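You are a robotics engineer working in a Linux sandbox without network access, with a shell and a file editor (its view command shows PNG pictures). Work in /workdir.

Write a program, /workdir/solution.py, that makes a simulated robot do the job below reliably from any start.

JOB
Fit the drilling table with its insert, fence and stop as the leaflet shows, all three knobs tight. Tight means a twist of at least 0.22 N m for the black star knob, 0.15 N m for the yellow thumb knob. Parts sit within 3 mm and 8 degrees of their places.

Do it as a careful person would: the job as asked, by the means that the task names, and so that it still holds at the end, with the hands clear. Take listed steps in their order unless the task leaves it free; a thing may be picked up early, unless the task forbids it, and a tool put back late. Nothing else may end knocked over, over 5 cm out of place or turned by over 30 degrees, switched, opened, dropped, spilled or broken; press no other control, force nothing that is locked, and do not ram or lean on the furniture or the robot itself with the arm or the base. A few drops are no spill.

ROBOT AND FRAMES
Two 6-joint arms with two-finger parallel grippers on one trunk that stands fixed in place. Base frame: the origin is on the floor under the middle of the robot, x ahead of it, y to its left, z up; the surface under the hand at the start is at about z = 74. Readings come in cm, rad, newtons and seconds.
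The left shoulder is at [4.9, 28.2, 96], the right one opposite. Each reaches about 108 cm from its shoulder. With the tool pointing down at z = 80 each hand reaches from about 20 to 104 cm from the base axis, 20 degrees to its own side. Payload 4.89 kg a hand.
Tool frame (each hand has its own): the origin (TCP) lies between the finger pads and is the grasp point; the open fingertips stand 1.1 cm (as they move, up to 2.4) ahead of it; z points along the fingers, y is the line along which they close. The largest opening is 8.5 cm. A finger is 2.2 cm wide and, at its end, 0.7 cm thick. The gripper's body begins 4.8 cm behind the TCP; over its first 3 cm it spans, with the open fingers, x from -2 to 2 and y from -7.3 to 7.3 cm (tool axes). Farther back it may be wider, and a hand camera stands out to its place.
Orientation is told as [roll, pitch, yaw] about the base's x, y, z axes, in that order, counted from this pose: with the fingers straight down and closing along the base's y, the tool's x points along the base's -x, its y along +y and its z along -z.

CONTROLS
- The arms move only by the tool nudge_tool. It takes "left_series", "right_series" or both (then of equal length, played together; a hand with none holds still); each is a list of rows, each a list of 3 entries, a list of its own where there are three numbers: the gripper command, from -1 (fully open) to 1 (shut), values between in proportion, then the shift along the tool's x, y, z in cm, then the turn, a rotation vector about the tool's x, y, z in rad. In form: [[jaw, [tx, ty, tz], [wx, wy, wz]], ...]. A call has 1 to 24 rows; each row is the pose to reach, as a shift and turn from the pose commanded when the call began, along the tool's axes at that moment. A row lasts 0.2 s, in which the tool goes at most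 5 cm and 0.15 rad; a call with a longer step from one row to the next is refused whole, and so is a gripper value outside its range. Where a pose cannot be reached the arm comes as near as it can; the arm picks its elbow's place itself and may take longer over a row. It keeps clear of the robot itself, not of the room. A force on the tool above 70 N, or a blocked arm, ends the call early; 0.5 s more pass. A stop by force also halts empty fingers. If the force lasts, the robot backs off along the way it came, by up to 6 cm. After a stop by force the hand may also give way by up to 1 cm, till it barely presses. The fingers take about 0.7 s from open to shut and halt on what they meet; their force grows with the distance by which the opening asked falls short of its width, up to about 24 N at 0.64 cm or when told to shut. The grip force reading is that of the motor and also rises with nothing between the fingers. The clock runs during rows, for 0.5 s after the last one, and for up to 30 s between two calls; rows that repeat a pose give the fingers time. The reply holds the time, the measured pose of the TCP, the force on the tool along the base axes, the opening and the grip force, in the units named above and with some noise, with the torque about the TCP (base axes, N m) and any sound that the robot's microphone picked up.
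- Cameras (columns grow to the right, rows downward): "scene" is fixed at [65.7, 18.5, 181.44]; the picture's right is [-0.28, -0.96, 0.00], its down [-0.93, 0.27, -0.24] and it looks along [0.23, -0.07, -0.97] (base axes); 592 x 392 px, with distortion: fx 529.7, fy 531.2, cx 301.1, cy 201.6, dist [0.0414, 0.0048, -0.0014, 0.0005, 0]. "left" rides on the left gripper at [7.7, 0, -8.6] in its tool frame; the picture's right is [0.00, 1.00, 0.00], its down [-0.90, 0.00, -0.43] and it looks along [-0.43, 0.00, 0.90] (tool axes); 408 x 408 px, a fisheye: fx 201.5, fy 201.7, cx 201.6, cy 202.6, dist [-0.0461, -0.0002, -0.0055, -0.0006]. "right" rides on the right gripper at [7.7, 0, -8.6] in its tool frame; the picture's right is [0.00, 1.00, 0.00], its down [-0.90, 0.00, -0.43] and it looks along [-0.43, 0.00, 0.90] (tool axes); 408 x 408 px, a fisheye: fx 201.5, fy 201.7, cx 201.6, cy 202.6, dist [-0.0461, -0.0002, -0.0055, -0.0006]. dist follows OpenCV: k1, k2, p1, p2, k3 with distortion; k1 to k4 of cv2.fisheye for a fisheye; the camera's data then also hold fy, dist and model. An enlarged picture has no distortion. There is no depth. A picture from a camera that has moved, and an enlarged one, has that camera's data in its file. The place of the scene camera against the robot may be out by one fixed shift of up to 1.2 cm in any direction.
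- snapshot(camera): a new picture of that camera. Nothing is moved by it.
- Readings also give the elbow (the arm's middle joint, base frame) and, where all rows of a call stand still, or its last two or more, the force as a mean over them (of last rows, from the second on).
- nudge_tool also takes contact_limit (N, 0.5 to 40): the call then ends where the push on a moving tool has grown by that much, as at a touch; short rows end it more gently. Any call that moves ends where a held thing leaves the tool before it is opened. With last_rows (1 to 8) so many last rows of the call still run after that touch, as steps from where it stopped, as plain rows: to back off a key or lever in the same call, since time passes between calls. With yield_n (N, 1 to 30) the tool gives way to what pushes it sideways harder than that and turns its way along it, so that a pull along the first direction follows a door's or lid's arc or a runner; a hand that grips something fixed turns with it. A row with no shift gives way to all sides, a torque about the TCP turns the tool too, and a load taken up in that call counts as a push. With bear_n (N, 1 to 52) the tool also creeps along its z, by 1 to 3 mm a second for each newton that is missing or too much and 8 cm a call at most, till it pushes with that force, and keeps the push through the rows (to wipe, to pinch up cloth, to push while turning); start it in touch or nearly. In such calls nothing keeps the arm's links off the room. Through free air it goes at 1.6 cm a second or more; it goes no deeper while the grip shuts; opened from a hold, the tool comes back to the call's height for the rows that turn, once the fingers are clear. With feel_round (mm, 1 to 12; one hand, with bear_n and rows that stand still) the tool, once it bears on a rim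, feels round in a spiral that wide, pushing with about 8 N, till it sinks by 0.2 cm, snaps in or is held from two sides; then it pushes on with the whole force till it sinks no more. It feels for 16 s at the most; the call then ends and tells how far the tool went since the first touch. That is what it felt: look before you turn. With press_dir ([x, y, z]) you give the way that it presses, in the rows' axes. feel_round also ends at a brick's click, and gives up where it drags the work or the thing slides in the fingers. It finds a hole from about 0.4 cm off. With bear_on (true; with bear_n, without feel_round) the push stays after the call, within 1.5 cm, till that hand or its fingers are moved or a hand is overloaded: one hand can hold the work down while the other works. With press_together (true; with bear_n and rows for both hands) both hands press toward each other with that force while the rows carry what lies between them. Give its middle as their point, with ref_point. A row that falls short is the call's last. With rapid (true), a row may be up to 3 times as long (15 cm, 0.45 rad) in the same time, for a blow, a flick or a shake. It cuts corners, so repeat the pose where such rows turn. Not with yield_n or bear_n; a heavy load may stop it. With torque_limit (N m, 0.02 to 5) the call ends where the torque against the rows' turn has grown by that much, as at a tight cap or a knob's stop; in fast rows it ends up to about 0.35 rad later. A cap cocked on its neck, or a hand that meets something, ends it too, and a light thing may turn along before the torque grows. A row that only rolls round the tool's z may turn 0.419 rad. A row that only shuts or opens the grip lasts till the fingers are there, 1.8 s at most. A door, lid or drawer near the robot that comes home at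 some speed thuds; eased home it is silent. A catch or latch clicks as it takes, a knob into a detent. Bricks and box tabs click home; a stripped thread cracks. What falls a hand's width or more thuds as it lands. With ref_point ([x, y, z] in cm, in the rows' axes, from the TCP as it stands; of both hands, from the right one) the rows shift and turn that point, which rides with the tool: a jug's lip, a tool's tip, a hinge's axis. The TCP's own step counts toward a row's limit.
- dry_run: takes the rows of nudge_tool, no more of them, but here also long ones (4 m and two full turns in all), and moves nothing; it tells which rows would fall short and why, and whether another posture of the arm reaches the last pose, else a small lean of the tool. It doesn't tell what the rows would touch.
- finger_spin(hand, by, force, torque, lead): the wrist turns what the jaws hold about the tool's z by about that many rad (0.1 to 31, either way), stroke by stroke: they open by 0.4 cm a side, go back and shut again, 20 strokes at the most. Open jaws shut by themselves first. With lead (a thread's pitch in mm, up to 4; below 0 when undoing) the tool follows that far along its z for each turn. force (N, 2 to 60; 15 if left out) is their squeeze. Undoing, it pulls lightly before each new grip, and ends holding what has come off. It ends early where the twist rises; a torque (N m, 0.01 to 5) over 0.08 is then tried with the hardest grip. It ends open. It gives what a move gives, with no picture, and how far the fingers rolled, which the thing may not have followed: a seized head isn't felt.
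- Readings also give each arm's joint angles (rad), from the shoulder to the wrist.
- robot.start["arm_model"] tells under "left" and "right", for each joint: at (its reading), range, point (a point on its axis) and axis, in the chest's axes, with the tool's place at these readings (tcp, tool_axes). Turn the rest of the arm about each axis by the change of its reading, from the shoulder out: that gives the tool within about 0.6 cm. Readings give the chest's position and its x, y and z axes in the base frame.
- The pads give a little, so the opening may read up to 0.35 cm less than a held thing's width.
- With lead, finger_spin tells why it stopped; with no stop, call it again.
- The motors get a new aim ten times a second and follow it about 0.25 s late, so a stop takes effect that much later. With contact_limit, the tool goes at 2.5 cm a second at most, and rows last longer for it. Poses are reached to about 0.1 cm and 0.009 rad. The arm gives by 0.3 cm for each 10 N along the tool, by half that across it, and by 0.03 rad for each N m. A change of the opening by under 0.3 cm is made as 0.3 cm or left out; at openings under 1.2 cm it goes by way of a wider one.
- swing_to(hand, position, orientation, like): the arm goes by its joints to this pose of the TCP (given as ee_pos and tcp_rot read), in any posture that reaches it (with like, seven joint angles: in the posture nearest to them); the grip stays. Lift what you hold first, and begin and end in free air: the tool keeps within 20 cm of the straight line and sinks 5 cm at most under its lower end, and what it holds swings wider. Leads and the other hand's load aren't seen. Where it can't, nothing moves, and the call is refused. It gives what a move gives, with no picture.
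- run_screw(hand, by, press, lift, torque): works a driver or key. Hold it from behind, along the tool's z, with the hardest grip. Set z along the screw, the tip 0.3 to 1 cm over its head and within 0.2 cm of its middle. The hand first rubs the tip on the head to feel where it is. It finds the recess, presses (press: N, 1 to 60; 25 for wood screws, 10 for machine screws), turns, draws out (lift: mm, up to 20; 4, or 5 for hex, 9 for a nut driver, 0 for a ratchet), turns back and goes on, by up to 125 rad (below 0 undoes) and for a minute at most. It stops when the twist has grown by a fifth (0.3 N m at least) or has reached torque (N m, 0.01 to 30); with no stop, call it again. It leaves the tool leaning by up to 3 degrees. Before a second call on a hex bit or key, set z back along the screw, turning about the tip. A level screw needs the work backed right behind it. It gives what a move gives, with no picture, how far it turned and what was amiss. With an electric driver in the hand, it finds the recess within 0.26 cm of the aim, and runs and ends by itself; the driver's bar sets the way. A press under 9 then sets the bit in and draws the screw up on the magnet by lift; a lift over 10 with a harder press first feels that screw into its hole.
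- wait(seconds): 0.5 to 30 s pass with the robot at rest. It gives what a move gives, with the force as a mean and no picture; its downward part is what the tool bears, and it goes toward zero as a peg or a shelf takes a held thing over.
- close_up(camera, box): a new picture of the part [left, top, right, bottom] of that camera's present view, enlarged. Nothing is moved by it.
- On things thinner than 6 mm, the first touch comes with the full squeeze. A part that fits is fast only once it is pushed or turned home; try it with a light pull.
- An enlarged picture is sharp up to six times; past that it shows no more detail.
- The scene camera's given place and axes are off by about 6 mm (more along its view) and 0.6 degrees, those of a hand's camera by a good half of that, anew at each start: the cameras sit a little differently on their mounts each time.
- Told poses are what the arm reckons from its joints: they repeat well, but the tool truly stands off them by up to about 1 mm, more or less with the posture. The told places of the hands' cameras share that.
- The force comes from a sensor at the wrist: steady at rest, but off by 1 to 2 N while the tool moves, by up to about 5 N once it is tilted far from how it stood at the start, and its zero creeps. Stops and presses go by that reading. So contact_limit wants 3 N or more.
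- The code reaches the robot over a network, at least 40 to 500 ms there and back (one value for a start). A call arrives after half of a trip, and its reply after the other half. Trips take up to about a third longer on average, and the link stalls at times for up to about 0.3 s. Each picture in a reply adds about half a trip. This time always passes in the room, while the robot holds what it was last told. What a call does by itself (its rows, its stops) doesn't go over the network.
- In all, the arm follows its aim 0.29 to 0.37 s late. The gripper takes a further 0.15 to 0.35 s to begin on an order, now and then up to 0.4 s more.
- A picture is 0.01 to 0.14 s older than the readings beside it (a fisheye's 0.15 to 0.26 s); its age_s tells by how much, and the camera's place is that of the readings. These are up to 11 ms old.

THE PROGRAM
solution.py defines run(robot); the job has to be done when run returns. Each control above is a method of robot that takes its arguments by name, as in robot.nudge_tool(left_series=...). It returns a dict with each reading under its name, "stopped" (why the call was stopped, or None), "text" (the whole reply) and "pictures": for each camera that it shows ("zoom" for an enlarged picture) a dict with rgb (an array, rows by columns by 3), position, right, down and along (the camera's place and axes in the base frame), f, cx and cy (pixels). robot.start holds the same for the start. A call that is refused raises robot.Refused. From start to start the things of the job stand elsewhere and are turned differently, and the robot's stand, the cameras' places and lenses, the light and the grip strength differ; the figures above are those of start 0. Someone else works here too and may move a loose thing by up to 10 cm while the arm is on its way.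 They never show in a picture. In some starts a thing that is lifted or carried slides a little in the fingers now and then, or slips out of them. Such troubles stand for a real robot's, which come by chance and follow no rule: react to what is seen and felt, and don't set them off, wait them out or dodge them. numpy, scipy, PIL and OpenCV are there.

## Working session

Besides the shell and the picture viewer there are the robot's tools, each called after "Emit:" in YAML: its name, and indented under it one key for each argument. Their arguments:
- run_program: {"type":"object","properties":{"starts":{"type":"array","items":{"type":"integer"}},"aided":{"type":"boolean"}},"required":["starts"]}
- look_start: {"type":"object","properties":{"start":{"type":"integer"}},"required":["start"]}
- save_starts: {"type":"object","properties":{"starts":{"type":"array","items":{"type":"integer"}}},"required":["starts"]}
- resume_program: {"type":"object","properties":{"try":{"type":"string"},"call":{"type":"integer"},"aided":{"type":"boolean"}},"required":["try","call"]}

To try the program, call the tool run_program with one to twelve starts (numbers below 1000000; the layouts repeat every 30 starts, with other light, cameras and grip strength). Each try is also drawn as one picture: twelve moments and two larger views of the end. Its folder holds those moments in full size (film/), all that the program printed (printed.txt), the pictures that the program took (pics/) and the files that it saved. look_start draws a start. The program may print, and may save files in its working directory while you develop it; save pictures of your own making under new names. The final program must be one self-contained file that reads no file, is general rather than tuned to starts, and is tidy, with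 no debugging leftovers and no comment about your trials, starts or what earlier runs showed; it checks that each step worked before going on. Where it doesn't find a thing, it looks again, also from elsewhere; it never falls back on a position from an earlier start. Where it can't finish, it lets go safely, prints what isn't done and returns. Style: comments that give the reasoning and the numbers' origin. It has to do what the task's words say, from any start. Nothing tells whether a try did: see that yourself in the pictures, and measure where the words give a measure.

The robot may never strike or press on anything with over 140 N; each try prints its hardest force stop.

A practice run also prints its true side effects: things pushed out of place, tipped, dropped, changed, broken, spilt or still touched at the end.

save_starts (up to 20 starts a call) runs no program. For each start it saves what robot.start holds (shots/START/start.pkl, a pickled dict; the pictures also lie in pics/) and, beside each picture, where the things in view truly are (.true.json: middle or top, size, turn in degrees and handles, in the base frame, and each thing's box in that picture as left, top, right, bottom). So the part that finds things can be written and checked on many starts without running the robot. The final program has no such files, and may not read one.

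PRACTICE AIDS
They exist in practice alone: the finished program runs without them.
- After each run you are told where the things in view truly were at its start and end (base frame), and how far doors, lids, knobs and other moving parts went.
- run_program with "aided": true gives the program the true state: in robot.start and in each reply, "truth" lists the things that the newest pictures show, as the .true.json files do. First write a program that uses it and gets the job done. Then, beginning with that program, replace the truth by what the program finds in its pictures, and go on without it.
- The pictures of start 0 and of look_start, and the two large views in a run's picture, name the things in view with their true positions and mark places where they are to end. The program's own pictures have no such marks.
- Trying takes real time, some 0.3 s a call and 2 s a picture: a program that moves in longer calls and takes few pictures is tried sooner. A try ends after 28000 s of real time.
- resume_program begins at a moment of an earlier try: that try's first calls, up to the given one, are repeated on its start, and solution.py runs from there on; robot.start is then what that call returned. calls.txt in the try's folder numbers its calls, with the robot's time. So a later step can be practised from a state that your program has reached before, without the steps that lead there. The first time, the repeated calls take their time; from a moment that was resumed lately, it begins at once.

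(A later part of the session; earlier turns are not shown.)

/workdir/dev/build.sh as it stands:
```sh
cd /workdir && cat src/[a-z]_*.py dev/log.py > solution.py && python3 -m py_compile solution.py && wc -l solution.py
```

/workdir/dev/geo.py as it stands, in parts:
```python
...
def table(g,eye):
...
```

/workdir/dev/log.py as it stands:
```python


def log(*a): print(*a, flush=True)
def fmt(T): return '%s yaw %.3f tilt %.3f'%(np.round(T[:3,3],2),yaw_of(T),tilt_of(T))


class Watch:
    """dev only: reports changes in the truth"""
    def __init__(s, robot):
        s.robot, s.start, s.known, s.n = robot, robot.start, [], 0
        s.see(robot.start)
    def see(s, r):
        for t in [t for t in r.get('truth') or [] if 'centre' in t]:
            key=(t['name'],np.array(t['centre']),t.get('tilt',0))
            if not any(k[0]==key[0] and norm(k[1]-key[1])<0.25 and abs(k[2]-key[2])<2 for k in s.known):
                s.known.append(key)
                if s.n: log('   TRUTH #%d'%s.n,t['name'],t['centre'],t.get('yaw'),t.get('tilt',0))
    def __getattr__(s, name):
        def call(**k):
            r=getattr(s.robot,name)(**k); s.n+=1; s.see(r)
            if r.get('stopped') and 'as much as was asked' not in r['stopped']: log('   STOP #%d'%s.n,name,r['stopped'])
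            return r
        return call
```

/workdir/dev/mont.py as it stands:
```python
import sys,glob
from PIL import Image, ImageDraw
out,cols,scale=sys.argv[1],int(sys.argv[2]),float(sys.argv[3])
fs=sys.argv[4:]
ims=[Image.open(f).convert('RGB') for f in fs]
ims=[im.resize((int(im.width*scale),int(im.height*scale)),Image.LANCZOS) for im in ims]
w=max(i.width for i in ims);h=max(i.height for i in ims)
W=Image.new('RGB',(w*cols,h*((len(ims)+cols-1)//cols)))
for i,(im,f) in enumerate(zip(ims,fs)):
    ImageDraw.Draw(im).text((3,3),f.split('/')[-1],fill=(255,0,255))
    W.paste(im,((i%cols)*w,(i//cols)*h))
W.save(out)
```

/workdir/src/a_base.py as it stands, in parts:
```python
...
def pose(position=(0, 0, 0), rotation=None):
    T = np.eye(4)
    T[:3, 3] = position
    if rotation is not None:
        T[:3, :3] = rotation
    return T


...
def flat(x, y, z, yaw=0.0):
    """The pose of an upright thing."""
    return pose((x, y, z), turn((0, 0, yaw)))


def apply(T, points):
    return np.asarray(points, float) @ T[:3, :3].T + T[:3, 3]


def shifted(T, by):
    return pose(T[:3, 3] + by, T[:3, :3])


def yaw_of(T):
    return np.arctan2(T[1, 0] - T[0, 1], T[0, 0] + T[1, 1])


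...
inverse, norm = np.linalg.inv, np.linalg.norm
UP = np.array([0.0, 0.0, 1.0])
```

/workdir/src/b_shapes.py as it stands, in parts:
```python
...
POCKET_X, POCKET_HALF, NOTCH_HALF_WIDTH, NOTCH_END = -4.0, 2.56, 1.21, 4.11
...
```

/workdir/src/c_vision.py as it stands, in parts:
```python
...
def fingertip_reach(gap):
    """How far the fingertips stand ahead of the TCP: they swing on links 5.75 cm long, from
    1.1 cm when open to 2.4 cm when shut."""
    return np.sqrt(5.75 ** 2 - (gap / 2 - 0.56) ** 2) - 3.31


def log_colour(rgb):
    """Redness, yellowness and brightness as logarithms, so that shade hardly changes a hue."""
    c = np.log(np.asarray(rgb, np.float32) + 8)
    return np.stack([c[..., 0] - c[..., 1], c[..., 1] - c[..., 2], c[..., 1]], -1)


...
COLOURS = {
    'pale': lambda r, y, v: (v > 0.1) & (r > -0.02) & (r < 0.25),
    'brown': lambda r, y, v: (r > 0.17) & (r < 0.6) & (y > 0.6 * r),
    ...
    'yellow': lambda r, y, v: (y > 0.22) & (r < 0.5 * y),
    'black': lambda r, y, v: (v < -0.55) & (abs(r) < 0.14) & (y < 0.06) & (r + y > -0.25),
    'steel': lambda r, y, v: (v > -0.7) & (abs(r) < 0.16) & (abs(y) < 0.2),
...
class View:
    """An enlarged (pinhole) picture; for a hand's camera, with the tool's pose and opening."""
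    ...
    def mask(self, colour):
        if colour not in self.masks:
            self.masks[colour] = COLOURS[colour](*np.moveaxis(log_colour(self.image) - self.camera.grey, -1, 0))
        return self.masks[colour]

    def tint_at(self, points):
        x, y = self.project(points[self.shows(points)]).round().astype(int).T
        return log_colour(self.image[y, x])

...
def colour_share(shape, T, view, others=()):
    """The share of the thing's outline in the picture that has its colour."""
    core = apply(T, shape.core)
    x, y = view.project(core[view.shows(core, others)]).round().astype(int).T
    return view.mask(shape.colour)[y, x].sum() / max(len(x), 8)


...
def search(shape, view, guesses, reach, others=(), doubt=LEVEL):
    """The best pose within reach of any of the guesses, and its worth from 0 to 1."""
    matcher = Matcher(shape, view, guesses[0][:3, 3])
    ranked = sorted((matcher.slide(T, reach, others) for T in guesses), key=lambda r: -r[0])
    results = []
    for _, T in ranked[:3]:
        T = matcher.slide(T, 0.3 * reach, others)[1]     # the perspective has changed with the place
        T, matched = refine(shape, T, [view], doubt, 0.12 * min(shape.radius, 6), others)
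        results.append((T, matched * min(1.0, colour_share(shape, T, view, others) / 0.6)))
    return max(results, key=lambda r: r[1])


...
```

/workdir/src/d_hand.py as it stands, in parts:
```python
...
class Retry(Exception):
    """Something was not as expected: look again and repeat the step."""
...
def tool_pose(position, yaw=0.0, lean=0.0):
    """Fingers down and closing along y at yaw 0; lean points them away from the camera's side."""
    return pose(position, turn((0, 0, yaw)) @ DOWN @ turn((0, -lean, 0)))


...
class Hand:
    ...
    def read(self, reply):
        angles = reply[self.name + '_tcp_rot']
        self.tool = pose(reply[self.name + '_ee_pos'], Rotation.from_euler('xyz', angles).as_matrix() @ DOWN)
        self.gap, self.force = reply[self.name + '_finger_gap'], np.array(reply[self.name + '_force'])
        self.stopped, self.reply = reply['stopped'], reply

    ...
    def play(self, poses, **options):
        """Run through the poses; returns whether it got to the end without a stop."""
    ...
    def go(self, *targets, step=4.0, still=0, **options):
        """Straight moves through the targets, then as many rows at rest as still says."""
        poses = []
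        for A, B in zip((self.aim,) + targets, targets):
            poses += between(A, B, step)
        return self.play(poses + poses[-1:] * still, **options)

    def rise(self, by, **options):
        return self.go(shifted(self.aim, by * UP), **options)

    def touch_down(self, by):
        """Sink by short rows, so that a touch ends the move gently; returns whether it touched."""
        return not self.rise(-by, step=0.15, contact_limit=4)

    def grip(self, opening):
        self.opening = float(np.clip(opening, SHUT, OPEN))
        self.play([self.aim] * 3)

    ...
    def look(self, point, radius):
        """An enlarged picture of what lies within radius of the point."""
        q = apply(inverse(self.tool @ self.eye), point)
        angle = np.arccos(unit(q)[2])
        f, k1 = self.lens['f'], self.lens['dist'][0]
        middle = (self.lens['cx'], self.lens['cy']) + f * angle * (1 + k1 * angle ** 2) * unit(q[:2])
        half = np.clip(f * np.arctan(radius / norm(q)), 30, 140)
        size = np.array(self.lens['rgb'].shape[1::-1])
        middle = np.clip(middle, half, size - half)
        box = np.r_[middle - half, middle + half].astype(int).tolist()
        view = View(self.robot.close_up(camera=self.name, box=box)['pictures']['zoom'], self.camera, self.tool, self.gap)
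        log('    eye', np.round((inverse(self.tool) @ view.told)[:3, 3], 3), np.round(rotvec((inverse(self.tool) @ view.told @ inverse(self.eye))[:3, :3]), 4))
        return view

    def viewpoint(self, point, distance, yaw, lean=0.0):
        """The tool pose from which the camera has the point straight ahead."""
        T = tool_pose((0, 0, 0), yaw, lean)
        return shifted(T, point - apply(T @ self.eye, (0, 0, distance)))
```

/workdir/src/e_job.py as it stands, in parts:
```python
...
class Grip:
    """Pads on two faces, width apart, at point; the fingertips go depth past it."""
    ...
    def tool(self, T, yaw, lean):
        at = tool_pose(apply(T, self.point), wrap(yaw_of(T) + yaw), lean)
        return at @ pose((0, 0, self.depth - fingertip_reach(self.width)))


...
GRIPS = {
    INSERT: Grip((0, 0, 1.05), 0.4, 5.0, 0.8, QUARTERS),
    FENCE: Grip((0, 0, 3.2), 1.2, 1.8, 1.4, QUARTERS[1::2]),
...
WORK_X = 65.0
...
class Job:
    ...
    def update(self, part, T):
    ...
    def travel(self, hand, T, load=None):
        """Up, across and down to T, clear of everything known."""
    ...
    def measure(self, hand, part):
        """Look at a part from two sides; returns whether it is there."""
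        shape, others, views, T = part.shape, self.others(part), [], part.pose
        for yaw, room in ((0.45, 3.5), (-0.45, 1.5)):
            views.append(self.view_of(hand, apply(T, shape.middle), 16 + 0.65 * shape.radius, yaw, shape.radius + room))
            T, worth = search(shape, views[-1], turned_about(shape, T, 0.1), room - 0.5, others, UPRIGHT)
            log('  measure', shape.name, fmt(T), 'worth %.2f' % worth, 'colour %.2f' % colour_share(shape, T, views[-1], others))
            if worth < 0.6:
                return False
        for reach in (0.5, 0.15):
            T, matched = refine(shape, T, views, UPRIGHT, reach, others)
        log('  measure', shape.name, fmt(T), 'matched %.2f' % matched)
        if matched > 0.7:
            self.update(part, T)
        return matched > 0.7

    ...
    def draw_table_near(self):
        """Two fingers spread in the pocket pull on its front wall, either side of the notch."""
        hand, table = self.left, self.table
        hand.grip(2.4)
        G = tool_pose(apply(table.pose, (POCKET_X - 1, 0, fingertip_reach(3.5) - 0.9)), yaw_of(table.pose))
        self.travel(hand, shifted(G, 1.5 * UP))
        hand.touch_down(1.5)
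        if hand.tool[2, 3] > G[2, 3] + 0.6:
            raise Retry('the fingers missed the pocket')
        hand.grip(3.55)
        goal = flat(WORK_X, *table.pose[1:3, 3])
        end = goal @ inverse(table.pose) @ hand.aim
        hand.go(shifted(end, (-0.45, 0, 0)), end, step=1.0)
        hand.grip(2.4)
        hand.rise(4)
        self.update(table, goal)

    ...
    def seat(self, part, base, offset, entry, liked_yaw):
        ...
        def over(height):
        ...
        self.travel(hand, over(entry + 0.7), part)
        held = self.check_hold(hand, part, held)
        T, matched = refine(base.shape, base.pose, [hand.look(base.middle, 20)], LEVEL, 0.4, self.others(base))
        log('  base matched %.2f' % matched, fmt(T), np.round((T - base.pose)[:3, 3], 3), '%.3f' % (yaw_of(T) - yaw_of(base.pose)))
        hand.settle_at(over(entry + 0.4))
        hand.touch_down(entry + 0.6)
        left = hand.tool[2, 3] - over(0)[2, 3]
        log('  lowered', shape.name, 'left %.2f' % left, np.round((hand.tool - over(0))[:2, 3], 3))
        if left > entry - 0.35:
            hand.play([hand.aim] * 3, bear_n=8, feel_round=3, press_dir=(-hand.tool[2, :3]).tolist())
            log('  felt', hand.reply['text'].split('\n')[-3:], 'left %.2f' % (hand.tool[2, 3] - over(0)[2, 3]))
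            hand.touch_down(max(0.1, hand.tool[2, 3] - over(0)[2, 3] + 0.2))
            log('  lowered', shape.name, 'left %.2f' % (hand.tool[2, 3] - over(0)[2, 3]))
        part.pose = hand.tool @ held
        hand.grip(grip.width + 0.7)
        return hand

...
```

Emit:
run_program:
  starts: [0]
  aided: true

```text
start 0: the program ran to its end; ended at 83 s after 63 calls; force stops 0; side effects: none; picture: runs/018_start0/film.png
truly, at the start (base frame, cm): drilling table middle [87.6, 7.8, 76.7], turned -86.0 degrees; drilling insert middle [88.8, 34.1, 75.6], turned -92.0 degrees; drilling fence middle [96.9, 40.9, 78.1], turned -92.0 degrees; fence stop middle [89.4, 48.1, 77.5], turned -92.0 degrees; fence washer middle [89.5, -12.5, 75.8], turned -90.0 degrees; fence washer middle [96.5, -12.5, 75.8], turned -90.0 degrees; black star knob middle [96.5, -20.5, 76.9], turned -90.0 degrees; black star knob middle [90.5, -26.0, 76.9], turned -90.0 degrees; yellow thumb knob middle [96.5, -32.0, 76.3], turned -90.0 degrees; knob board middle [93.0, -22.5, 74.8], turned -90.0 degrees
truly, at the end (base frame, cm): drilling table middle [87.5, 7.8, 76.7], turned -86.0 degrees; drilling insert middle [88.8, 34.1, 75.6], turned -92.0 degrees; drilling fence middle [96.9, 40.9, 78.1], turned -92.0 degrees; fence stop middle [89.4, 48.1, 77.5], turned -92.0 degrees; fence washer middle [89.5, -12.5, 75.8], turned -90.0 degrees; fence washer middle [96.5, -12.5, 75.8], turned -90.0 degrees; black star knob middle [96.5, -20.5, 76.9], turned -90.0 degrees; black star knob middle [90.5, -26.0, 76.9], turned -90.0 degrees; yellow thumb knob middle [96.5, -32.0, 76.3], turned -90.0 degrees; knob board middle [93.0, -22.5, 74.8], turned -90.0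 degrees; drilling table leaflet middle [119.7, 10.1, 87.3], turned -95.0 degrees; fence board middle [92.5, 41.0, 74.4], turned -92.0 degrees
(70, 20, 95) 0 drift [0.   0.02 0.03] cam drift [0.   0.01 0.01] delta [ 0.05 -0.05  0.05] False
(70, 20, 95) 1.5 drift [0.03 0.01 0.01] cam drift [0. 0. 0.] delta [ 0.012 -0.06   0.03 ] False
(85, 30, 90) 0 drift [-0.02  0.01  0.01] cam drift [0.   0.01 0.01] delta [ 0.013 -0.03   0.045] False
(85, 0, 90) 0 drift [0.02 0.06 0.01] cam drift [0.01 0.03 0.01] delta [ 0.02  -0.045  0.03 ] False
(60, 0, 90) 0 drift [ 0.03 -0.01  0.  ] cam drift [ 0.02 -0.01  0.  ] delta [ 0.05  -0.055  0.04 ] False
depth 0.40 76.16 [ 0.2 -0.2 -0.1]
depth 0.55 75.96 [-0.1 -0.3  0.1]
depth 0.70 75.84 [ 0.2 -0.4  0.4]
depth 0.85 75.64 [ 0.2 -0.2  0.1]
depth 1.00 75.49 [-0.2  0.1  0.1]
depth 1.15 75.35 [ 0.1 -0.2  0.2]
depth 1.30 75.2 [ 0.2 -1.   0.1]
depth 1.45 75.08 [ 0.4 -0.2  0.1]
depth 1.60 75.07 [-0.8 -0.1  2.9]
d 1.1 (-1, 0) 1.20 [-1.23  0.02 -1.18] [-0.2 -0.2  0.1]
d 1.1 (-1, 0) 1.28 [-1.27  0.01 -1.13] [ 0.5 -0.8  0.3]
d 1.1 (-1, 0) 1.36 [-1.38  0.02 -1.11] [ 0.9 -1.4  0.1]
d 1.1 (-1, 0) 1.44 [-1.38  0.03 -1.11] [ 0.7 -1.3  0. ]
d 1.1 (-1, 0) 1.52 [-1.48 -0.01 -1.11] [1.8 0.  0.3]
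d 1.1 (-1, 0) 1.60 [-1.48 -0.01 -1.11] [ 3.8 -0.9 -0.3]
d 1.1 (-1, 0) 1.68 [-1.56 -0.01 -1.08] [4.6 0.6 0. ]
d 1.1 (0, 1) 0.20 [-0.06  0.07 -1.09] [-0.4 -2.9  0.1]
d 1.1 (0, 1) 0.28 [-0.02  0.15 -1.07] [-1.2 -3.1 -0.1]
d 1.1 (0, 1) 0.36 [-0.03  0.35 -1.07] [ 0.  -4.   0.1]
d 0.5 (-1, 0) 1.20 [-1.24  0.03 -0.49] [ 0.2 -0.2  0.2]
d 0.5 (-1, 0) 1.28 [-1.24  0.03 -0.5 ] [ 0.2 -0.2  0.1]
d 0.5 (-1, 0) 1.36 [-1.35  0.06 -0.49] [ 0.2 -0.3  0.3]
d 0.5 (-1, 0) 1.44 [-1.47  0.01 -0.48] [ 0.3 -0.4  0. ]
d 0.5 (-1, 0) 1.52 [-1.47  0.01 -0.49] [ 0.3 -0.5  0.3]
d 0.5 (-1, 0) 1.60 [-1.54  0.05 -0.49] [ 1.7 -0.9  0.3]
d 0.5 (-1, 0) 1.68 [-1.55  0.04 -0.49] [ 4.2  0.3 -0.4]
d 0.5 (0, 1) 0.20 [-0.06  0.16 -0.47] [-0.3 -0.4 -0.3]
d 0.5 (0, 1) 0.28 [-0.01  0.25 -0.49] [-0.3 -0.4  0.1]
d 0.5 (0, 1) 0.36 [ 0.03  0.35 -0.59] [-0.5 -0.4  0.1]
d 0.5 (0, 1) 0.44 [-0.03  0.47 -0.47] [-0.1 -0.8  0. ]
d 0.5 (0, 1) 0.52 [-0.02  0.57 -0.47] [-0.1 -0.4  0.2]
d 0.5 (0, 1) 0.60 [-0.02  0.57 -0.48] [ 0.1 -0.6  0.3]
d 0.5 (0, 1) 0.68 [ 0.02  0.66 -0.48] [ 0.2 -0.7  0.5]
d 0.5 (0, 1) 0.76 [-0.02  0.7  -0.52] [ 0.7 -2.1  0.2]
```

```bash
cd /workdir && head -18 runs/018_start0/printed.txt
```

```text
(70, 20, 95) 0 drift [0.   0.02 0.03] cam drift [0.   0.01 0.01] delta [ 0.05 -0.05  0.05] False
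(70, 20, 95) 1.5 drift [0.03 0.01 0.01] cam drift [0. 0. 0.] delta [ 0.012 -0.06   0.03 ] False
(85, 30, 90) 0 drift [-0.02  0.01  0.01] cam drift [0.   0.01 0.01] delta [ 0.013 -0.03   0.045] False
(85, 0, 90) 0 drift [0.02 0.06 0.01] cam drift [0.01 0.03 0.01] delta [ 0.02  -0.045  0.03 ] False
(60, 0, 90) 0 drift [ 0.03 -0.01  0.  ] cam drift [ 0.02 -0.01  0.  ] delta [ 0.05  -0.055  0.04 ] False
depth 0.40 76.16 [ 0.2 -0.2 -0.1]
depth 0.55 75.96 [-0.1 -0.3  0.1]
depth 0.70 75.84 [ 0.2 -0.4  0.4]
depth 0.85 75.64 [ 0.2 -0.2  0.1]
depth 1.00 75.49 [-0.2  0.1  0.1]
depth 1.15 75.35 [ 0.1 -0.2  0.2]
depth 1.30 75.2 [ 0.2 -1.   0.1]
depth 1.45 75.08 [ 0.4 -0.2  0.1]
depth 1.60 75.07 [-0.8 -0.1  2.9]
d 1.1 (-1, 0) 1.20 [-1.23  0.02 -1.18] [-0.2 -0.2  0.1]
d 1.1 (-1, 0) 1.28 [-1.27  0.01 -1.13] [ 0.5 -0.8  0.3]
d 1.1 (-1, 0) 1.36 [-1.38  0.02 -1.11] [ 0.9 -1.4  0.1]
d 1.1 (-1, 0) 1.44 [-1.38  0.03 -1.11] [ 0.7 -1.3  0. ]
```

```bash
cd /workdir && python3 - <<'EOF'
s=open('src/d_hand.py').read()
a=s.index("        view = View(self.robot.close_up"); b=s.index("    def viewpoint")
s=s[:a]+'''        picture = self.robot.close_up(camera=self.name, box=box)['pictures']['zoom']
        # The camera's told place and the tool's have different offsets; moves go by the tool's.
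        picture = dict(picture, position=(self.tool @ self.eye)[:3, 3])
        return View(picture, self.camera, self.tool, self.gap)

'''+s[b:]
open('src/d_hand.py','w').write(s)
s=open('src/e_job.py').read()
s=s.replace("still=1","still=3")
a=s.index("        hand.grip(2.4)\n        G = tool_pose"); b=s.index("        self.update(table, goal)")
s=s[:a]+'''        hand.grip(2.0)
        G = tool_pose(apply(table.pose, (POCKET_X - 1.2, 0, fingertip_reach(2.0) - 1.1)), yaw_of(table.pose))
        self.travel(hand, shifted(G, 1.6 * UP))
        hand.touch_down(1.6)
        if hand.tool[2, 3] > G[2, 3] + 0.7:
            raise Retry('the fingers missed the pocket')
        goal = flat(WORK_X, *table.pose[1:3, 3])
        end = goal @ inverse(table.pose) @ hand.aim
        hand.go(shifted(end, (-0.4, 0, 0)), end, step=1.0)
        hand.rise(4)
'''+s[b:]
s=s.replace("INSERT: Grip((0, 0, 1.05), 0.4,","INSERT: Grip((0, 0, 1.1), 0.3,")
open('src/e_job.py','w').write(s)
EOF
sh dev/build.sh
```

```text
1008 solution.py
```

Emit:
run_program:
  starts: [0]
  aided: true

```text
start 0: the program ran to its end; ended at 391 s after 298 calls; force stops 0; side effects: none; picture: runs/019_start0/film.png
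truly, at the start (base frame, cm): drilling table middle [87.6, 7.8, 76.7], turned -86.0 degrees; drilling insert middle [88.8, 34.1, 75.6], turned -92.0 degrees; drilling fence middle [96.9, 40.9, 78.1], turned -92.0 degrees; fence stop middle [89.4, 48.1, 77.5], turned -92.0 degrees; fence washer middle [89.5, -12.5, 75.8], turned -90.0 degrees; fence washer middle [96.5, -12.5, 75.8], turned -90.0 degrees; black star knob middle [96.5, -20.5, 76.9], turned -90.0 degrees; black star knob middle [90.5, -26.0, 76.9], turned -90.0 degrees; yellow thumb knob middle [96.5, -32.0, 76.3], turned -90.0 degrees; knob board middle [93.0, -22.5, 74.8], turned -90.0 degrees
truly, at the end (base frame, cm): drilling table middle [64.9, 7.4, 76.7], turned -90.0 degrees; drilling insert middle [60.9, 7.4, 75.8], turned -89.0 degrees; drilling fence middle [70.3, 7.3, 79.7], turned -90.0 degrees; fence stop middle [89.4, 48.1, 77.5], turned -92.0 degrees; fence washer middle [71.4, -2.6, 78.1], turned -90.0 degrees; fence washer middle [71.4, 17.4, 78.1], turned -90.0 degrees; black star knob middle [96.5, -20.5, 76.9], turned -90.0 degrees; black star knob middle [90.5, -26.0, 76.9], turned -90.0 degrees; yellow thumb knob middle [96.5, -32.0, 76.3], turned -90.0 degrees
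 0.526 tilt 0.000 by [ 0.001  0.    -0.   ] 0.001
    right t=356.3 [ 94.89 -20.82  84.73] F [-0.1  0.2 -0.4] gap 8.49  
  measure star knob [ 96.51 -20.4   74.9 ] yaw 0.525 tilt 0.000 worth 0.63 colour 0.44
    right t=359.8 [ 95.14 -19.79  84.78] F [-0.3  0.2  0. ] gap 8.49  
  measure star knob [ 96.57 -20.47  74.86] yaw 0.531 tilt 0.000 worth 0.33 colour 0.23
    right t=361.6 [ 95.14 -19.8   84.78] F [-0.1 -0.1 -0.2] gap 8.49  
    right t=364.1 [ 88.19 -20.19  94.49] F [-0.5  0.2 -0.2] gap 8.49  
      find star knob [106.71 -34.52  74.9 ] yaw -0.524 tilt 0.000 worth 0.00
      find star knob [106.57  -5.86  74.9 ] yaw -0.524 tilt 0.000 worth 0.00
      find star knob [108.57  -2.68  74.9 ] yaw -0.524 tilt 0.000 worth 0.00
      find star knob [108.88 -37.78  74.9 ] yaw -0.524 tilt 0.000 worth 0.00
      find star knob [ 84.94 -32.15  75.09] yaw 0.262 tilt 0.000 worth 0.11
      find star knob [ 84.78 -25.21  74.37] yaw 0.054 tilt 0.000 worth 0.20
    right t=368.8 [ 51.93 -47.88 102.01] F [ 0.2  0.1 -0.3] gap 8.49  
grey scene [-0.02772188  0.057585    5.1323986 ]
      find star knob [ 96.25 -20.24  74.9 ] yaw 0.525 tilt 0.000 worth 0.95
  update star knob [ 96.25 -20.24  74.9 ] yaw 0.525 tilt 0.000 by [0. 0. 0.] -0.001
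    right t=376.4 [ 94.92 -20.91  84.72] F [-0.2  0.8 -0.5] gap 8.49  
  measure star knob [ 96.55 -20.42  74.89] yaw 0.522 tilt 0.000 worth 0.87 colour 0.62
    right t=379.9 [ 95.25 -19.84  84.77] F [-0.1 -0.3  0.2] gap 8.49  
  measure star knob [ 96.57 -20.45  74.87] yaw 0.527 tilt 0.000 worth 0.38 colour 0.25
    right t=381.6 [ 95.25 -19.84  84.77] F [-0.3 -0.2  0.2] gap 8.49  
    right t=384.1 [ 88.22 -20.16  94.47] F [-0.1  0.3 -0.2] gap 8.49  
      find star knob [106.69 -34.61  74.9 ] yaw -0.524 tilt 0.000 worth 0.00
      find star knob [106.46  -5.98  74.9 ] yaw -0.524 tilt 0.000 worth 0.00
      find star knob [108.42  -2.81  74.9 ] yaw -0.524 tilt 0.000 worth 0.00
      find star knob [108.91 -37.89  74.9 ] yaw -0.524 tilt 0.000 worth 0.00
      find star knob [ 84.91 -27.11  74.55] yaw 0.106 tilt 0.000 worth 0.16
      find star knob [ 84.98 -24.32  74.81] yaw 0.536 tilt 0.000 worth 0.24
    right t=388.9 [ 51.93 -47.93 101.98] F [ 0.1  0.6 -0.4] gap 8.49  
grey scene [-0.0270741   0.05789542  5.132571  ]
      find star knob [ 96.25 -20.24  74.9 ] yaw 0.527 tilt 0.000 worth 0.95
  update star knob [ 96.25 -20.24  74.9 ] yaw 0.527 tilt 0.000 by [-0.001 -0.    -0.   ] 0.001
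Not done: the star knob cannot be made out
```

```bash
cd /workdir; grep -v "^    \|^survey\|measure.*worth" runs/019_start0/printed.txt | cut -c1-160 | head -150
```

```text
grey scene [-0.03234553  0.05175519  5.1393194 ]
   TRUTH #15 drilling table leaflet [119.7, 10.1, 87.3] -95.0 0
   TRUTH #15 fence board [92.5, 41.0, 74.4] -92.0 0
grey left [1.1348724e-03 7.7298403e-02 5.1416864e+00]
calib left [87.64  7.77 76.5 ] yaw 0.072 tilt 0.000 1.0 [0.24 0.08 0.26] [ 0.0049 -0.003   0.0017]
  update table [87.64  7.77 76.5 ] yaw 0.072 tilt 0.000 by [ 0.387 -0.4    0.   ] -0.006
   TRUTH #33 drilling table [67.1, 7.6, 76.7] -89.0 0
   TRUTH #34 drilling table [65.0, 7.6, 76.7] -90.0 0
  update table [65.    7.77 76.5 ] yaw 0.000 tilt 0.000 by [-22.637   0.      0.   ] -0.072
grey right [-2.0370483e-03  5.0147057e-02  5.1527915e+00]
calib right [65.01  7.67 76.5 ] yaw 0.007 tilt 0.000 0.9981981981981982 [ 0.01  0.17 -0.69] [0.0037 0.0015 0.0007]
  update table [65.01  7.67 76.5 ] yaw 0.007 tilt 0.000 by [ 0.015 -0.098 -0.   ] 0.007
  measure table [65.04  7.61 76.52] yaw 0.004 tilt 0.000 matched 1.00
  update table [65.04  7.61 76.52] yaw 0.004 tilt 0.000 by [ 0.024 -0.066  0.016] -0.002
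   TRUTH #61 orange t-shirt [122.4, 51.0, 77.5] None 0
  measure insert [88.87 34.16 74.88] yaw -0.028 tilt 0.000 matched 0.98
  update insert [88.87 34.16 74.88] yaw -0.028 tilt 0.000 by [ 0.531 -0.431 -0.019] -0.006
pick insert (np.float64(1.5707963267948966), 0)
  pregrasp matched 1.00
  update insert [88.8  34.16 74.88] yaw -0.024 tilt 0.000 by [-0.062  0.001 -0.   ] 0.004
   TRUTH #73 drilling insert [88.8, 34.1, 77.0] -92.0 0
  hold insert [-0.038  0.017  0.029] [ 0.001 -0.012  0.004] matched 1.00
   TRUTH #75 drilling insert [61.1, 7.5, 77.9] -90.0 1
  hold insert [-0.025  0.009  0.019] [-0.002 -0.002  0.   ] matched 1.00
  base matched 0.97 [65.01  7.59 76.52] yaw 0.004 tilt 0.000 [-0.025 -0.012  0.   ] -0.000
   TRUTH #78 drilling insert [61.1, 7.5, 77.6] -90.0 1
   TRUTH #79 drilling insert [61.1, 7.5, 77.1] -90.0 1
  lowered insert left 1.24 [-0.029 -0.02 ]
   TRUTH #80 drilling insert [60.9, 7.4, 75.8] -89.0 0
  felt ['the left tool went since the first touch: [-0.12, -0.19, -0.22]', 'chest position: [-0.0, -0.01, 96.0]', 'chest axes: [[1.0, 0.0, 0.0002], [0.0, 1.0, 0
  lowered insert left -0.32
  measure table [64.92  7.39 76.52] yaw -0.000 tilt 0.000 matched 1.00
  update table [64.92  7.39 76.52] yaw -0.000 tilt 0.000 by [-0.115 -0.214  0.007] -0.004
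PUT insert [-4.   0.  -1.4] yaw 0.004 tilt 0.000 (-4.0, 0, -1.4)
  measure fence [94.65 40.98 74.87] yaw -0.030 tilt 0.000 matched 1.00
  update fence [94.65 40.98 74.87] yaw -0.030 tilt 0.000 by [ 0.516 -0.545 -0.029] -0.007
pick fence (np.float64(1.5707963267948966), 0)
  pregrasp matched 1.00
  update fence [94.62 40.97 74.87] yaw -0.031 tilt 0.000 by [-0.028 -0.009  0.   ] -0.001
   TRUTH #109 drilling fence [96.9, 40.9, 79.6] -92.0 0
  hold fence [ 0.002 -0.027 -0.018] [ 0.003 -0.    -0.001] matched 0.98
   TRUTH #111 drilling fence [70.1, 7.5, 83.3] -90.0 0
  hold fence [-0.012  0.024 -0.031] [-0.003  0.005  0.001] matched 0.98
  base matched 1.00 [64.96  7.4  76.52] yaw -0.001 tilt 0.000 [ 0.04   0.013 -0.   ] -0.001
   TRUTH #114 drilling fence [70.3, 7.4, 83.1] -90.0 0
   TRUTH #120 drilling fence [70.3, 7.3, 79.8] -90.0 0
  lowered fence left 0.02 [ 0.02  -0.036]
  measure table [64.92  7.39 76.48] yaw 0.000 tilt 0.000 matched 0.97
  update table [64.92  7.39 76.48] yaw 0.000 tilt 0.000 by [ 0.001 -0.001 -0.039] 0.000
  measure fence [68.14  7.35 76.45] yaw -0.000 tilt 0.000 matched 0.98
  update fence [68.14  7.35 76.45] yaw -0.000 tilt 0.000 by [ 0.112 -0.04  -0.038] 0.000
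PUT fence [ 3.21 -0.04 -0.04] yaw -0.000 tilt 0.000 (3.1, 0, 0)
  measure table [64.9   7.45 76.51] yaw 0.002 tilt 0.000 matched 0.94
  update table [64.9   7.45 76.51] yaw 0.002 tilt 0.000 by [-0.021  0.065  0.023] 0.002
  measure washer [ 96.52 -12.41  75.73] yaw 0.000 tilt 0.000 matched 0.98
  update washer [ 96.52 -12.41  75.73] yaw 0.000 tilt 0.000 by [ 0.285 -0.206  0.032] 0.000
pick washer (0, 0.2)
  pregrasp matched 0.98
  update washer [ 96.52 -12.42  75.73] yaw 0.000 tilt 0.000 by [ 0.006 -0.009  0.   ] 0.000
   TRUTH #164 fence washer [96.5, -12.5, 77.3] -90.0 1
  hold washer [ 0.005  0.03  -0.01 ] [-0.011 -0.004  0.002] matched 1.00
   TRUTH #166 fence washer [71.4, 17.4, 80.3] -90.0 0
  hold washer [-0.017 -0.015  0.003] [-0.001 -0.002  0.   ] matched 1.00
  base matched 0.83 [64.94  7.42 76.51] yaw 0.002 tilt 0.000 [ 0.041 -0.033 -0.   ] 0.000
   TRUTH #169 fence washer [71.4, 17.4, 80.0] -90.0 0
   TRUTH #172 fence washer [71.4, 17.4, 78.4] -90.0 0
  lowered washer left 0.32 [ 0.023 -0.018]
   TRUTH #173 fence washer [71.4, 17.4, 78.1] -90.0 0
  measure table [64.92  7.44 76.53] yaw 0.002 tilt 0.000 matched 0.92
  update table [64.92  7.44 76.53] yaw 0.002 tilt 0.000 by [ 0.012 -0.013  0.023] 0.000
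  measure washer [71.45 17.44 78.05] yaw -0.001 tilt 0.000 matched 0.79
  update washer [71.45 17.44 78.05] yaw -0.001 tilt 0.000 by [ 0.05  -0.013  0.025] 0.000
PUT washer [6.55 9.99 1.52] yaw -0.003 tilt 0.000 (6.5, 10.0, 1.5)
  measure washer [ 89.58 -12.44  75.79] yaw 0.000 tilt 0.000 matched 0.83
  update washer [ 89.58 -12.44  75.79] yaw 0.000 tilt 0.000 by [ 0.356 -0.186  0.092] 0.000
pick washer (0, 0)
  pregrasp matched 0.98
  update washer [ 89.49 -12.43  75.79] yaw 0.000 tilt 0.000 by [-0.084  0.004 -0.   ] 0.000
   TRUTH #202 fence washer [89.5, -12.4, 77.3] -90.0 0
  hold washer [-0.031  0.069  0.041] [-0.003  0.001 -0.   ] matched 0.98
   TRUTH #204 fence washer [71.4, -2.6, 80.3] -90.0 0
  hold washer [-0.011  0.002  0.024] [ 0.    -0.001 -0.   ] matched 1.00
  base matched 0.99 [64.9   7.43 76.53] yaw 0.003 tilt 0.000 [-0.015 -0.014  0.   ] 0.002
   TRUTH #207 fence washer [71.4, -2.6, 80.0] -90.0 0
   TRUTH #211 fence washer [71.4, -2.6, 78.2] -90.0 0
  lowered washer left 0.08 [ 0.002 -0.021]
  measure table [64.92  7.46 76.52] yaw 0.002 tilt 0.000 matched 0.95
  update table [64.92  7.46 76.52] yaw 0.002 tilt 0.000 by [ 0.008  0.02  -0.008] 0.000
  measure washer [71.47 -2.57 78.01] yaw -0.001 tilt 0.000 matched 1.00
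  update washer [71.47 -2.57 78.01] yaw -0.001 tilt 0.000 by [ 0.029 -0.042 -0.014] -0.000
PUT washer [  6.53 -10.04   1.49] yaw -0.003 tilt 0.000 (6.5, -10.0, 1.5)
grey scene [-0.0274117   0.05772066  5.1323714 ]
  update star knob [ 96.25 -20.24  74.9 ] yaw 0.526 tilt 0.000 by [ 0.001  0.    -0.   ] 0.001
grey scene [-0.02772188  0.057585    5.1323986 ]
  update star knob [ 96.25 -20.24  74.9 ] yaw 0.525 tilt 0.000 by [0. 0. 0.] -0.001
grey scene [-0.0270741   0.05789542  5.132571  ]
  update star knob [ 96.25 -20.24  74.9 ] yaw 0.527 tilt 0.000 by [-0.001 -0.    -0.   ] 0.001
Not done: the star knob cannot be made out
```

```bash
cd /workdir && grep -n -B3 -A6 "lowered insert left 1" runs/019_start0/printed.txt | cut -c1-200; ls runs/019_start0/pics/*zoom.png | tail -32 | head -20 | xargs -n1 basename | tr '\n' ' '; python3 dev/mont.py pics/m.png 6 0.5 $(ls runs/019_start0/pics/*zoom.png | tail -46 | head -12)
```

```text
83-    left t=114.5 [61.06  7.6  79.89] F [-0.2 -0.3  0. ] gap 5.01  
84-   TRUTH #79 drilling insert [61.1, 7.5, 77.1] -90.0 1
85-    left t=116.3 [61.04  7.58 79.38] F [-0.5 -0.4  0.6] gap 5.01 stopped in row 6 (left hand): the force on the tool changed by as much {'contact_limit': 4}
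86:  lowered insert left 1.24 [-0.029 -0.02 ]
87-   TRUTH #80 drilling insert [60.9, 7.4, 75.8] -89.0 0
88-    left t=134.7 [60.94  7.4  77.82] F [0.6 0.3 9. ] gap 5.01  {'bear_n': 8, 'feel_round': 3, 'press_dir': [-0.008999878500492072, 0.003999827334867359, 0.9999515006080382]}
89-  felt ['the left tool went since the first touch: [-0.12, -0.19, -0.22]', 'chest position: [-0.0, -0.01, 96.0]', 'chest axes: [[1.0, 0.0, 0.0002], [0.0, 1.0, 0.0], [-0.0002, 0.0, 1.0]]'] left -0.3
90-    left t=135.6 [60.93  7.39 77.82] F [0.4 0.2 8.9] gap 5.01  {'contact_limit': 4}
91-  lowered insert left -0.32
92-    left t=137.8 [60.94  7.38 77.84] F [ 0.1 -0.2  0.3] gap 5.73  
279_zoom.png 280_zoom.png 281_zoom.png 282_zoom.png 283_zoom.png 284_zoom.png 288_zoom.png 292_zoom.png 298_zoom.png 300_zoom.png 301_zoom.png 302_zoom.png 303_zoom.png 304_zoom.png 305_zoom.png 306_zoom.png 307_zoom.png 308_zoom.png 309_zoom.png 313_zoom.png 
```

View /workdir/pics/m.png

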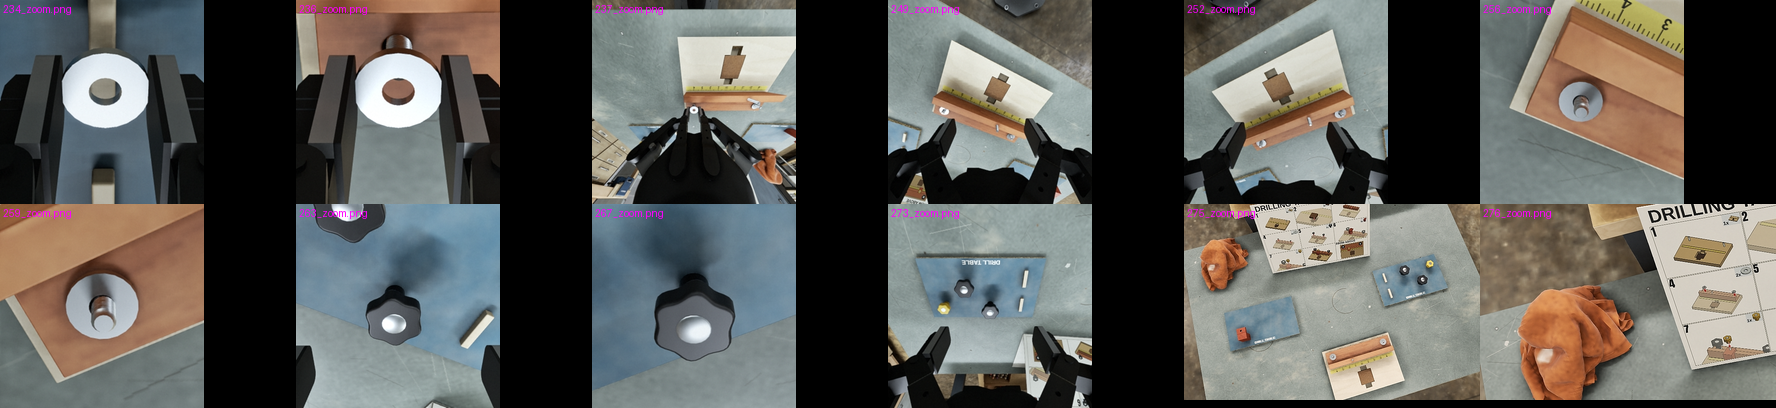

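```bash
cd /workdir && python3 - <<'EOF'
s=open('src/c_vision.py').read()
s=s.replace("(v < -0.55) & (abs(r) < 0.14) & (y < 0.06) & (r + y > -0.25),","(v < -0.55 + 0.35 * lit) & (abs(r) < 0.14) & (y < 0.06) & (r + y > -0.25),")
s=s.replace("lambda r, y, v:","lambda r, y, v, lit:")
s=s.replace("self.camera.grey, -1, 0))","self.camera.grey, -1, 0), self.tool is not None)")
s=s.replace("matched * min(1.0, colour_share(shape, T, view, others) / 0.6)","matched * min(1.0, 0.4 + 1.5 * colour_share(shape, T, view, others))")
open('src/c_vision.py','w').write(s)
s=open('src/e_job.py').read()
s=s.replace("""'colour %.2f' % colour_share(shape, T, views[-1], others))""","""'colour %.2f' % colour_share(shape, T, views[-1], others), (np.percentile(np.vstack([views[-1].tint_at(apply(T, shape.core)), [0, 0, 0]]), [20, 50, 80], axis=0) - hand.camera.grey).T.round(2).tolist(), 'bg %.2f' % (np.median(log_colour(views[-1].image)[..., 2]) - hand.camera.grey[2]))""")
s=s.replace("""        if left > entry - 0.35:
""","""        if left > entry - 0.35:
            hand.play([hand.aim] * 4, bear_n=8)
            left = hand.tool[2, 3] - over(0)[2, 3]
            log('  pushed', shape.name, 'left %.2f' % left, np.round((hand.tool - over(0))[:2, 3], 3))
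        if left > entry - 0.35:
""")
s=s.replace("hand.reply['text'].split('\\n')[-3:]","hand.reply['text'].split('\\n')[-3]")
open('src/e_job.py','w').write(s)
EOF
sh dev/build.sh
```

```text
1012 solution.py
```

Emit:
run_program:
  starts: [1]
  aided: true

```text
start 1: the program ran to its end; ended at 1227 s after 472 calls; force stops 1, the hardest at 70 N; side effects: none; picture: runs/020_start1/film.png
truly, at the start (base frame, cm): drilling table middle [87.4, 8.9, 76.7], turned -91.0 degrees; drilling insert middle [89.4, 33.2, 75.6], turned -81.0 degrees; drilling fence middle [96.0, 41.3, 78.1], turned -81.0 degrees; fence stop middle [87.3, 47.0, 77.5], turned -81.0 degrees; fence washer middle [89.5, -12.5, 75.8], turned -90.0 degrees; fence washer middle [96.5, -12.5, 75.8], turned -90.0 degrees; black star knob middle [96.5, -20.5, 76.9], turned -90.0 degrees; black star knob middle [90.5, -26.0, 76.9], turned -90.0 degrees; yellow thumb knob middle [96.5, -32.0, 76.3], turned -90.0 degrees; fence board middle [91.7, 40.6, 74.4], turned -81.0 degrees
truly, at the end (base frame, cm): drilling table middle [64.9, 8.8, 76.7], turned -90.0 degrees; drilling insert middle [60.9, 8.8, 75.8], turned -90.0 degrees; drilling fence middle [70.2, 8.8, 79.7], turned -91.0 degrees; fence stop middle [66.8, 12.3, 79.3], turned -91.0 degrees; fence washer middle [71.3, -1.3, 78.1], turned -90.0 degrees; fence washer middle [71.4, 18.8, 78.1], turned -91.0 degrees; black star knob middle [71.4, 18.8, 80.3], turned -152.0 degrees; black star knob middle [71.3, -1.2, 80.3], turned -94.0 degrees; yellow thumb knob middle [68.0, 12.4, 83.3], turned -150.0 degrees
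 1.9] gap 2.73 stopped in row 3 (right hand): it sank and bears again, or is held fro {'bear_n': 8, 'feel_round': 3, 'press_dir': [0.09585261193281704, 0.0029861821342931413, 0.9953910585804544]}
  felt chest axes: [[1.0, 0.0, 0.0], [0.0, 1.0, 0.0], [0.0, 0.0, 1.0]] left 0.16
    right t=1026.4 [67.95 12.34 86.5 ] F [ 0.  -1.8  1.3] gap 2.73 stopped in row 3 (right hand): the force on the tool changed by as muc {'contact_limit': 4}
  lowered thumb knob left 0.16
    right t=1028.3 [67.95 12.35 86.49] F [ 0.5 -1.3  0.7] gap 3.45  
    right t=1030.2 [67.95 12.35 86.5 ] F [ 0.2 -1.2  1.1] gap 3.92  
    right t=1031.6 [68.25 12.41 86.45] F [ 0.  -1.   1.2] gap 3.92  
    right t=1032.9 [68.23 12.44 86.38] F [ 0.3 -0.7  0.4] gap 3.92  
    right t=1034.3 [68.24 12.44 86.39] F [ 0.1 -1.1  1.2] gap 3.92  
    right t=1035.6 [68.24 12.41 86.39] F [ 0.4 -0.7  0.6] gap 3.92  
   TRUTH #457 yellow thumb knob [68.0, 12.4, 83.6] -60.0 0
  spin t=1104 [68.06 12.36 86.13] yaw -2.082 tilt 0.003 17.802 7 None
  spin t=1169 [68.06 12.37 85.91] yaw -2.075 tilt 0.014 15.708 6 None
   TRUTH #459 yellow thumb knob [68.0, 12.4, 83.3] -147.0 0
   STOP #459 finger_spin the twist at the wrist rose to the torque asked for
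  spin t=1206 [68.   12.35 85.85] yaw 0.571 tilt 0.019 4.363 4 the twist at the wrist rose to the torque asked for
    right t=1208.3 [68.   12.34 85.86] F [1.5 0.  0.8] gap 2.73  
    right t=1210.0 [68.   12.34 85.86] F [ 0.5 -3.1  1.5] gap 2.73  
  twist [0.26, 0.26, 0.16]
    right t=1211.7 [68.   12.34 85.85] F [ 1.7 -0.5  0.8] gap 2.73  
  twist [-0.13, -0.03, 0.23]
    right t=1213.5 [68.   12.34 85.85] F [ 2.6 -0.4  1. ] gap 2.73  
  twist [-0.21, 0.15, 0.22]
    right t=1215.4 [68.   12.34 85.85] F [ 1.2 -0.7  1.4] gap 4.23  
    right t=1216.5 [67.94 12.31 89.79] F [ 0.3 -0.6  0.8] gap 4.23  
    right t=1218.7 [67.8   7.72 92.09] F [ 0.2 -1.2  0.7] gap 4.23  
  measure fence [68.04  8.91 76.38] yaw -0.007 tilt 0.000 worth 1.00 colour 0.62 [[0.2, 0.29, 0.51], [0.22, 0.25, 0.37], [-0.57, -0.24, -0.03]] bg -0.08
    right t=1222.3 [67.75 10.2  92.07] F [0.1 0.3 0.7] gap 4.23  
  measure fence [68.07  8.89 76.4 ] yaw -0.008 tilt 0.000 worth 0.99 colour 0.69 [[0.2, 0.27, 0.41], [0.23, 0.25, 0.36], [-0.53, -0.18, -0.04]] bg -0.06
  measure fence [68.06  8.9  76.39] yaw -0.008 tilt 0.000 matched 0.99
  update fence [68.06  8.9  76.39] yaw -0.008 tilt 0.000 by [-0.091 -0.004  0.026] 0.003
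    right t=1227.2 [ 51.82 -47.95 102.02] F [ 0.7 -1.3  0.9] gap 4.23
```

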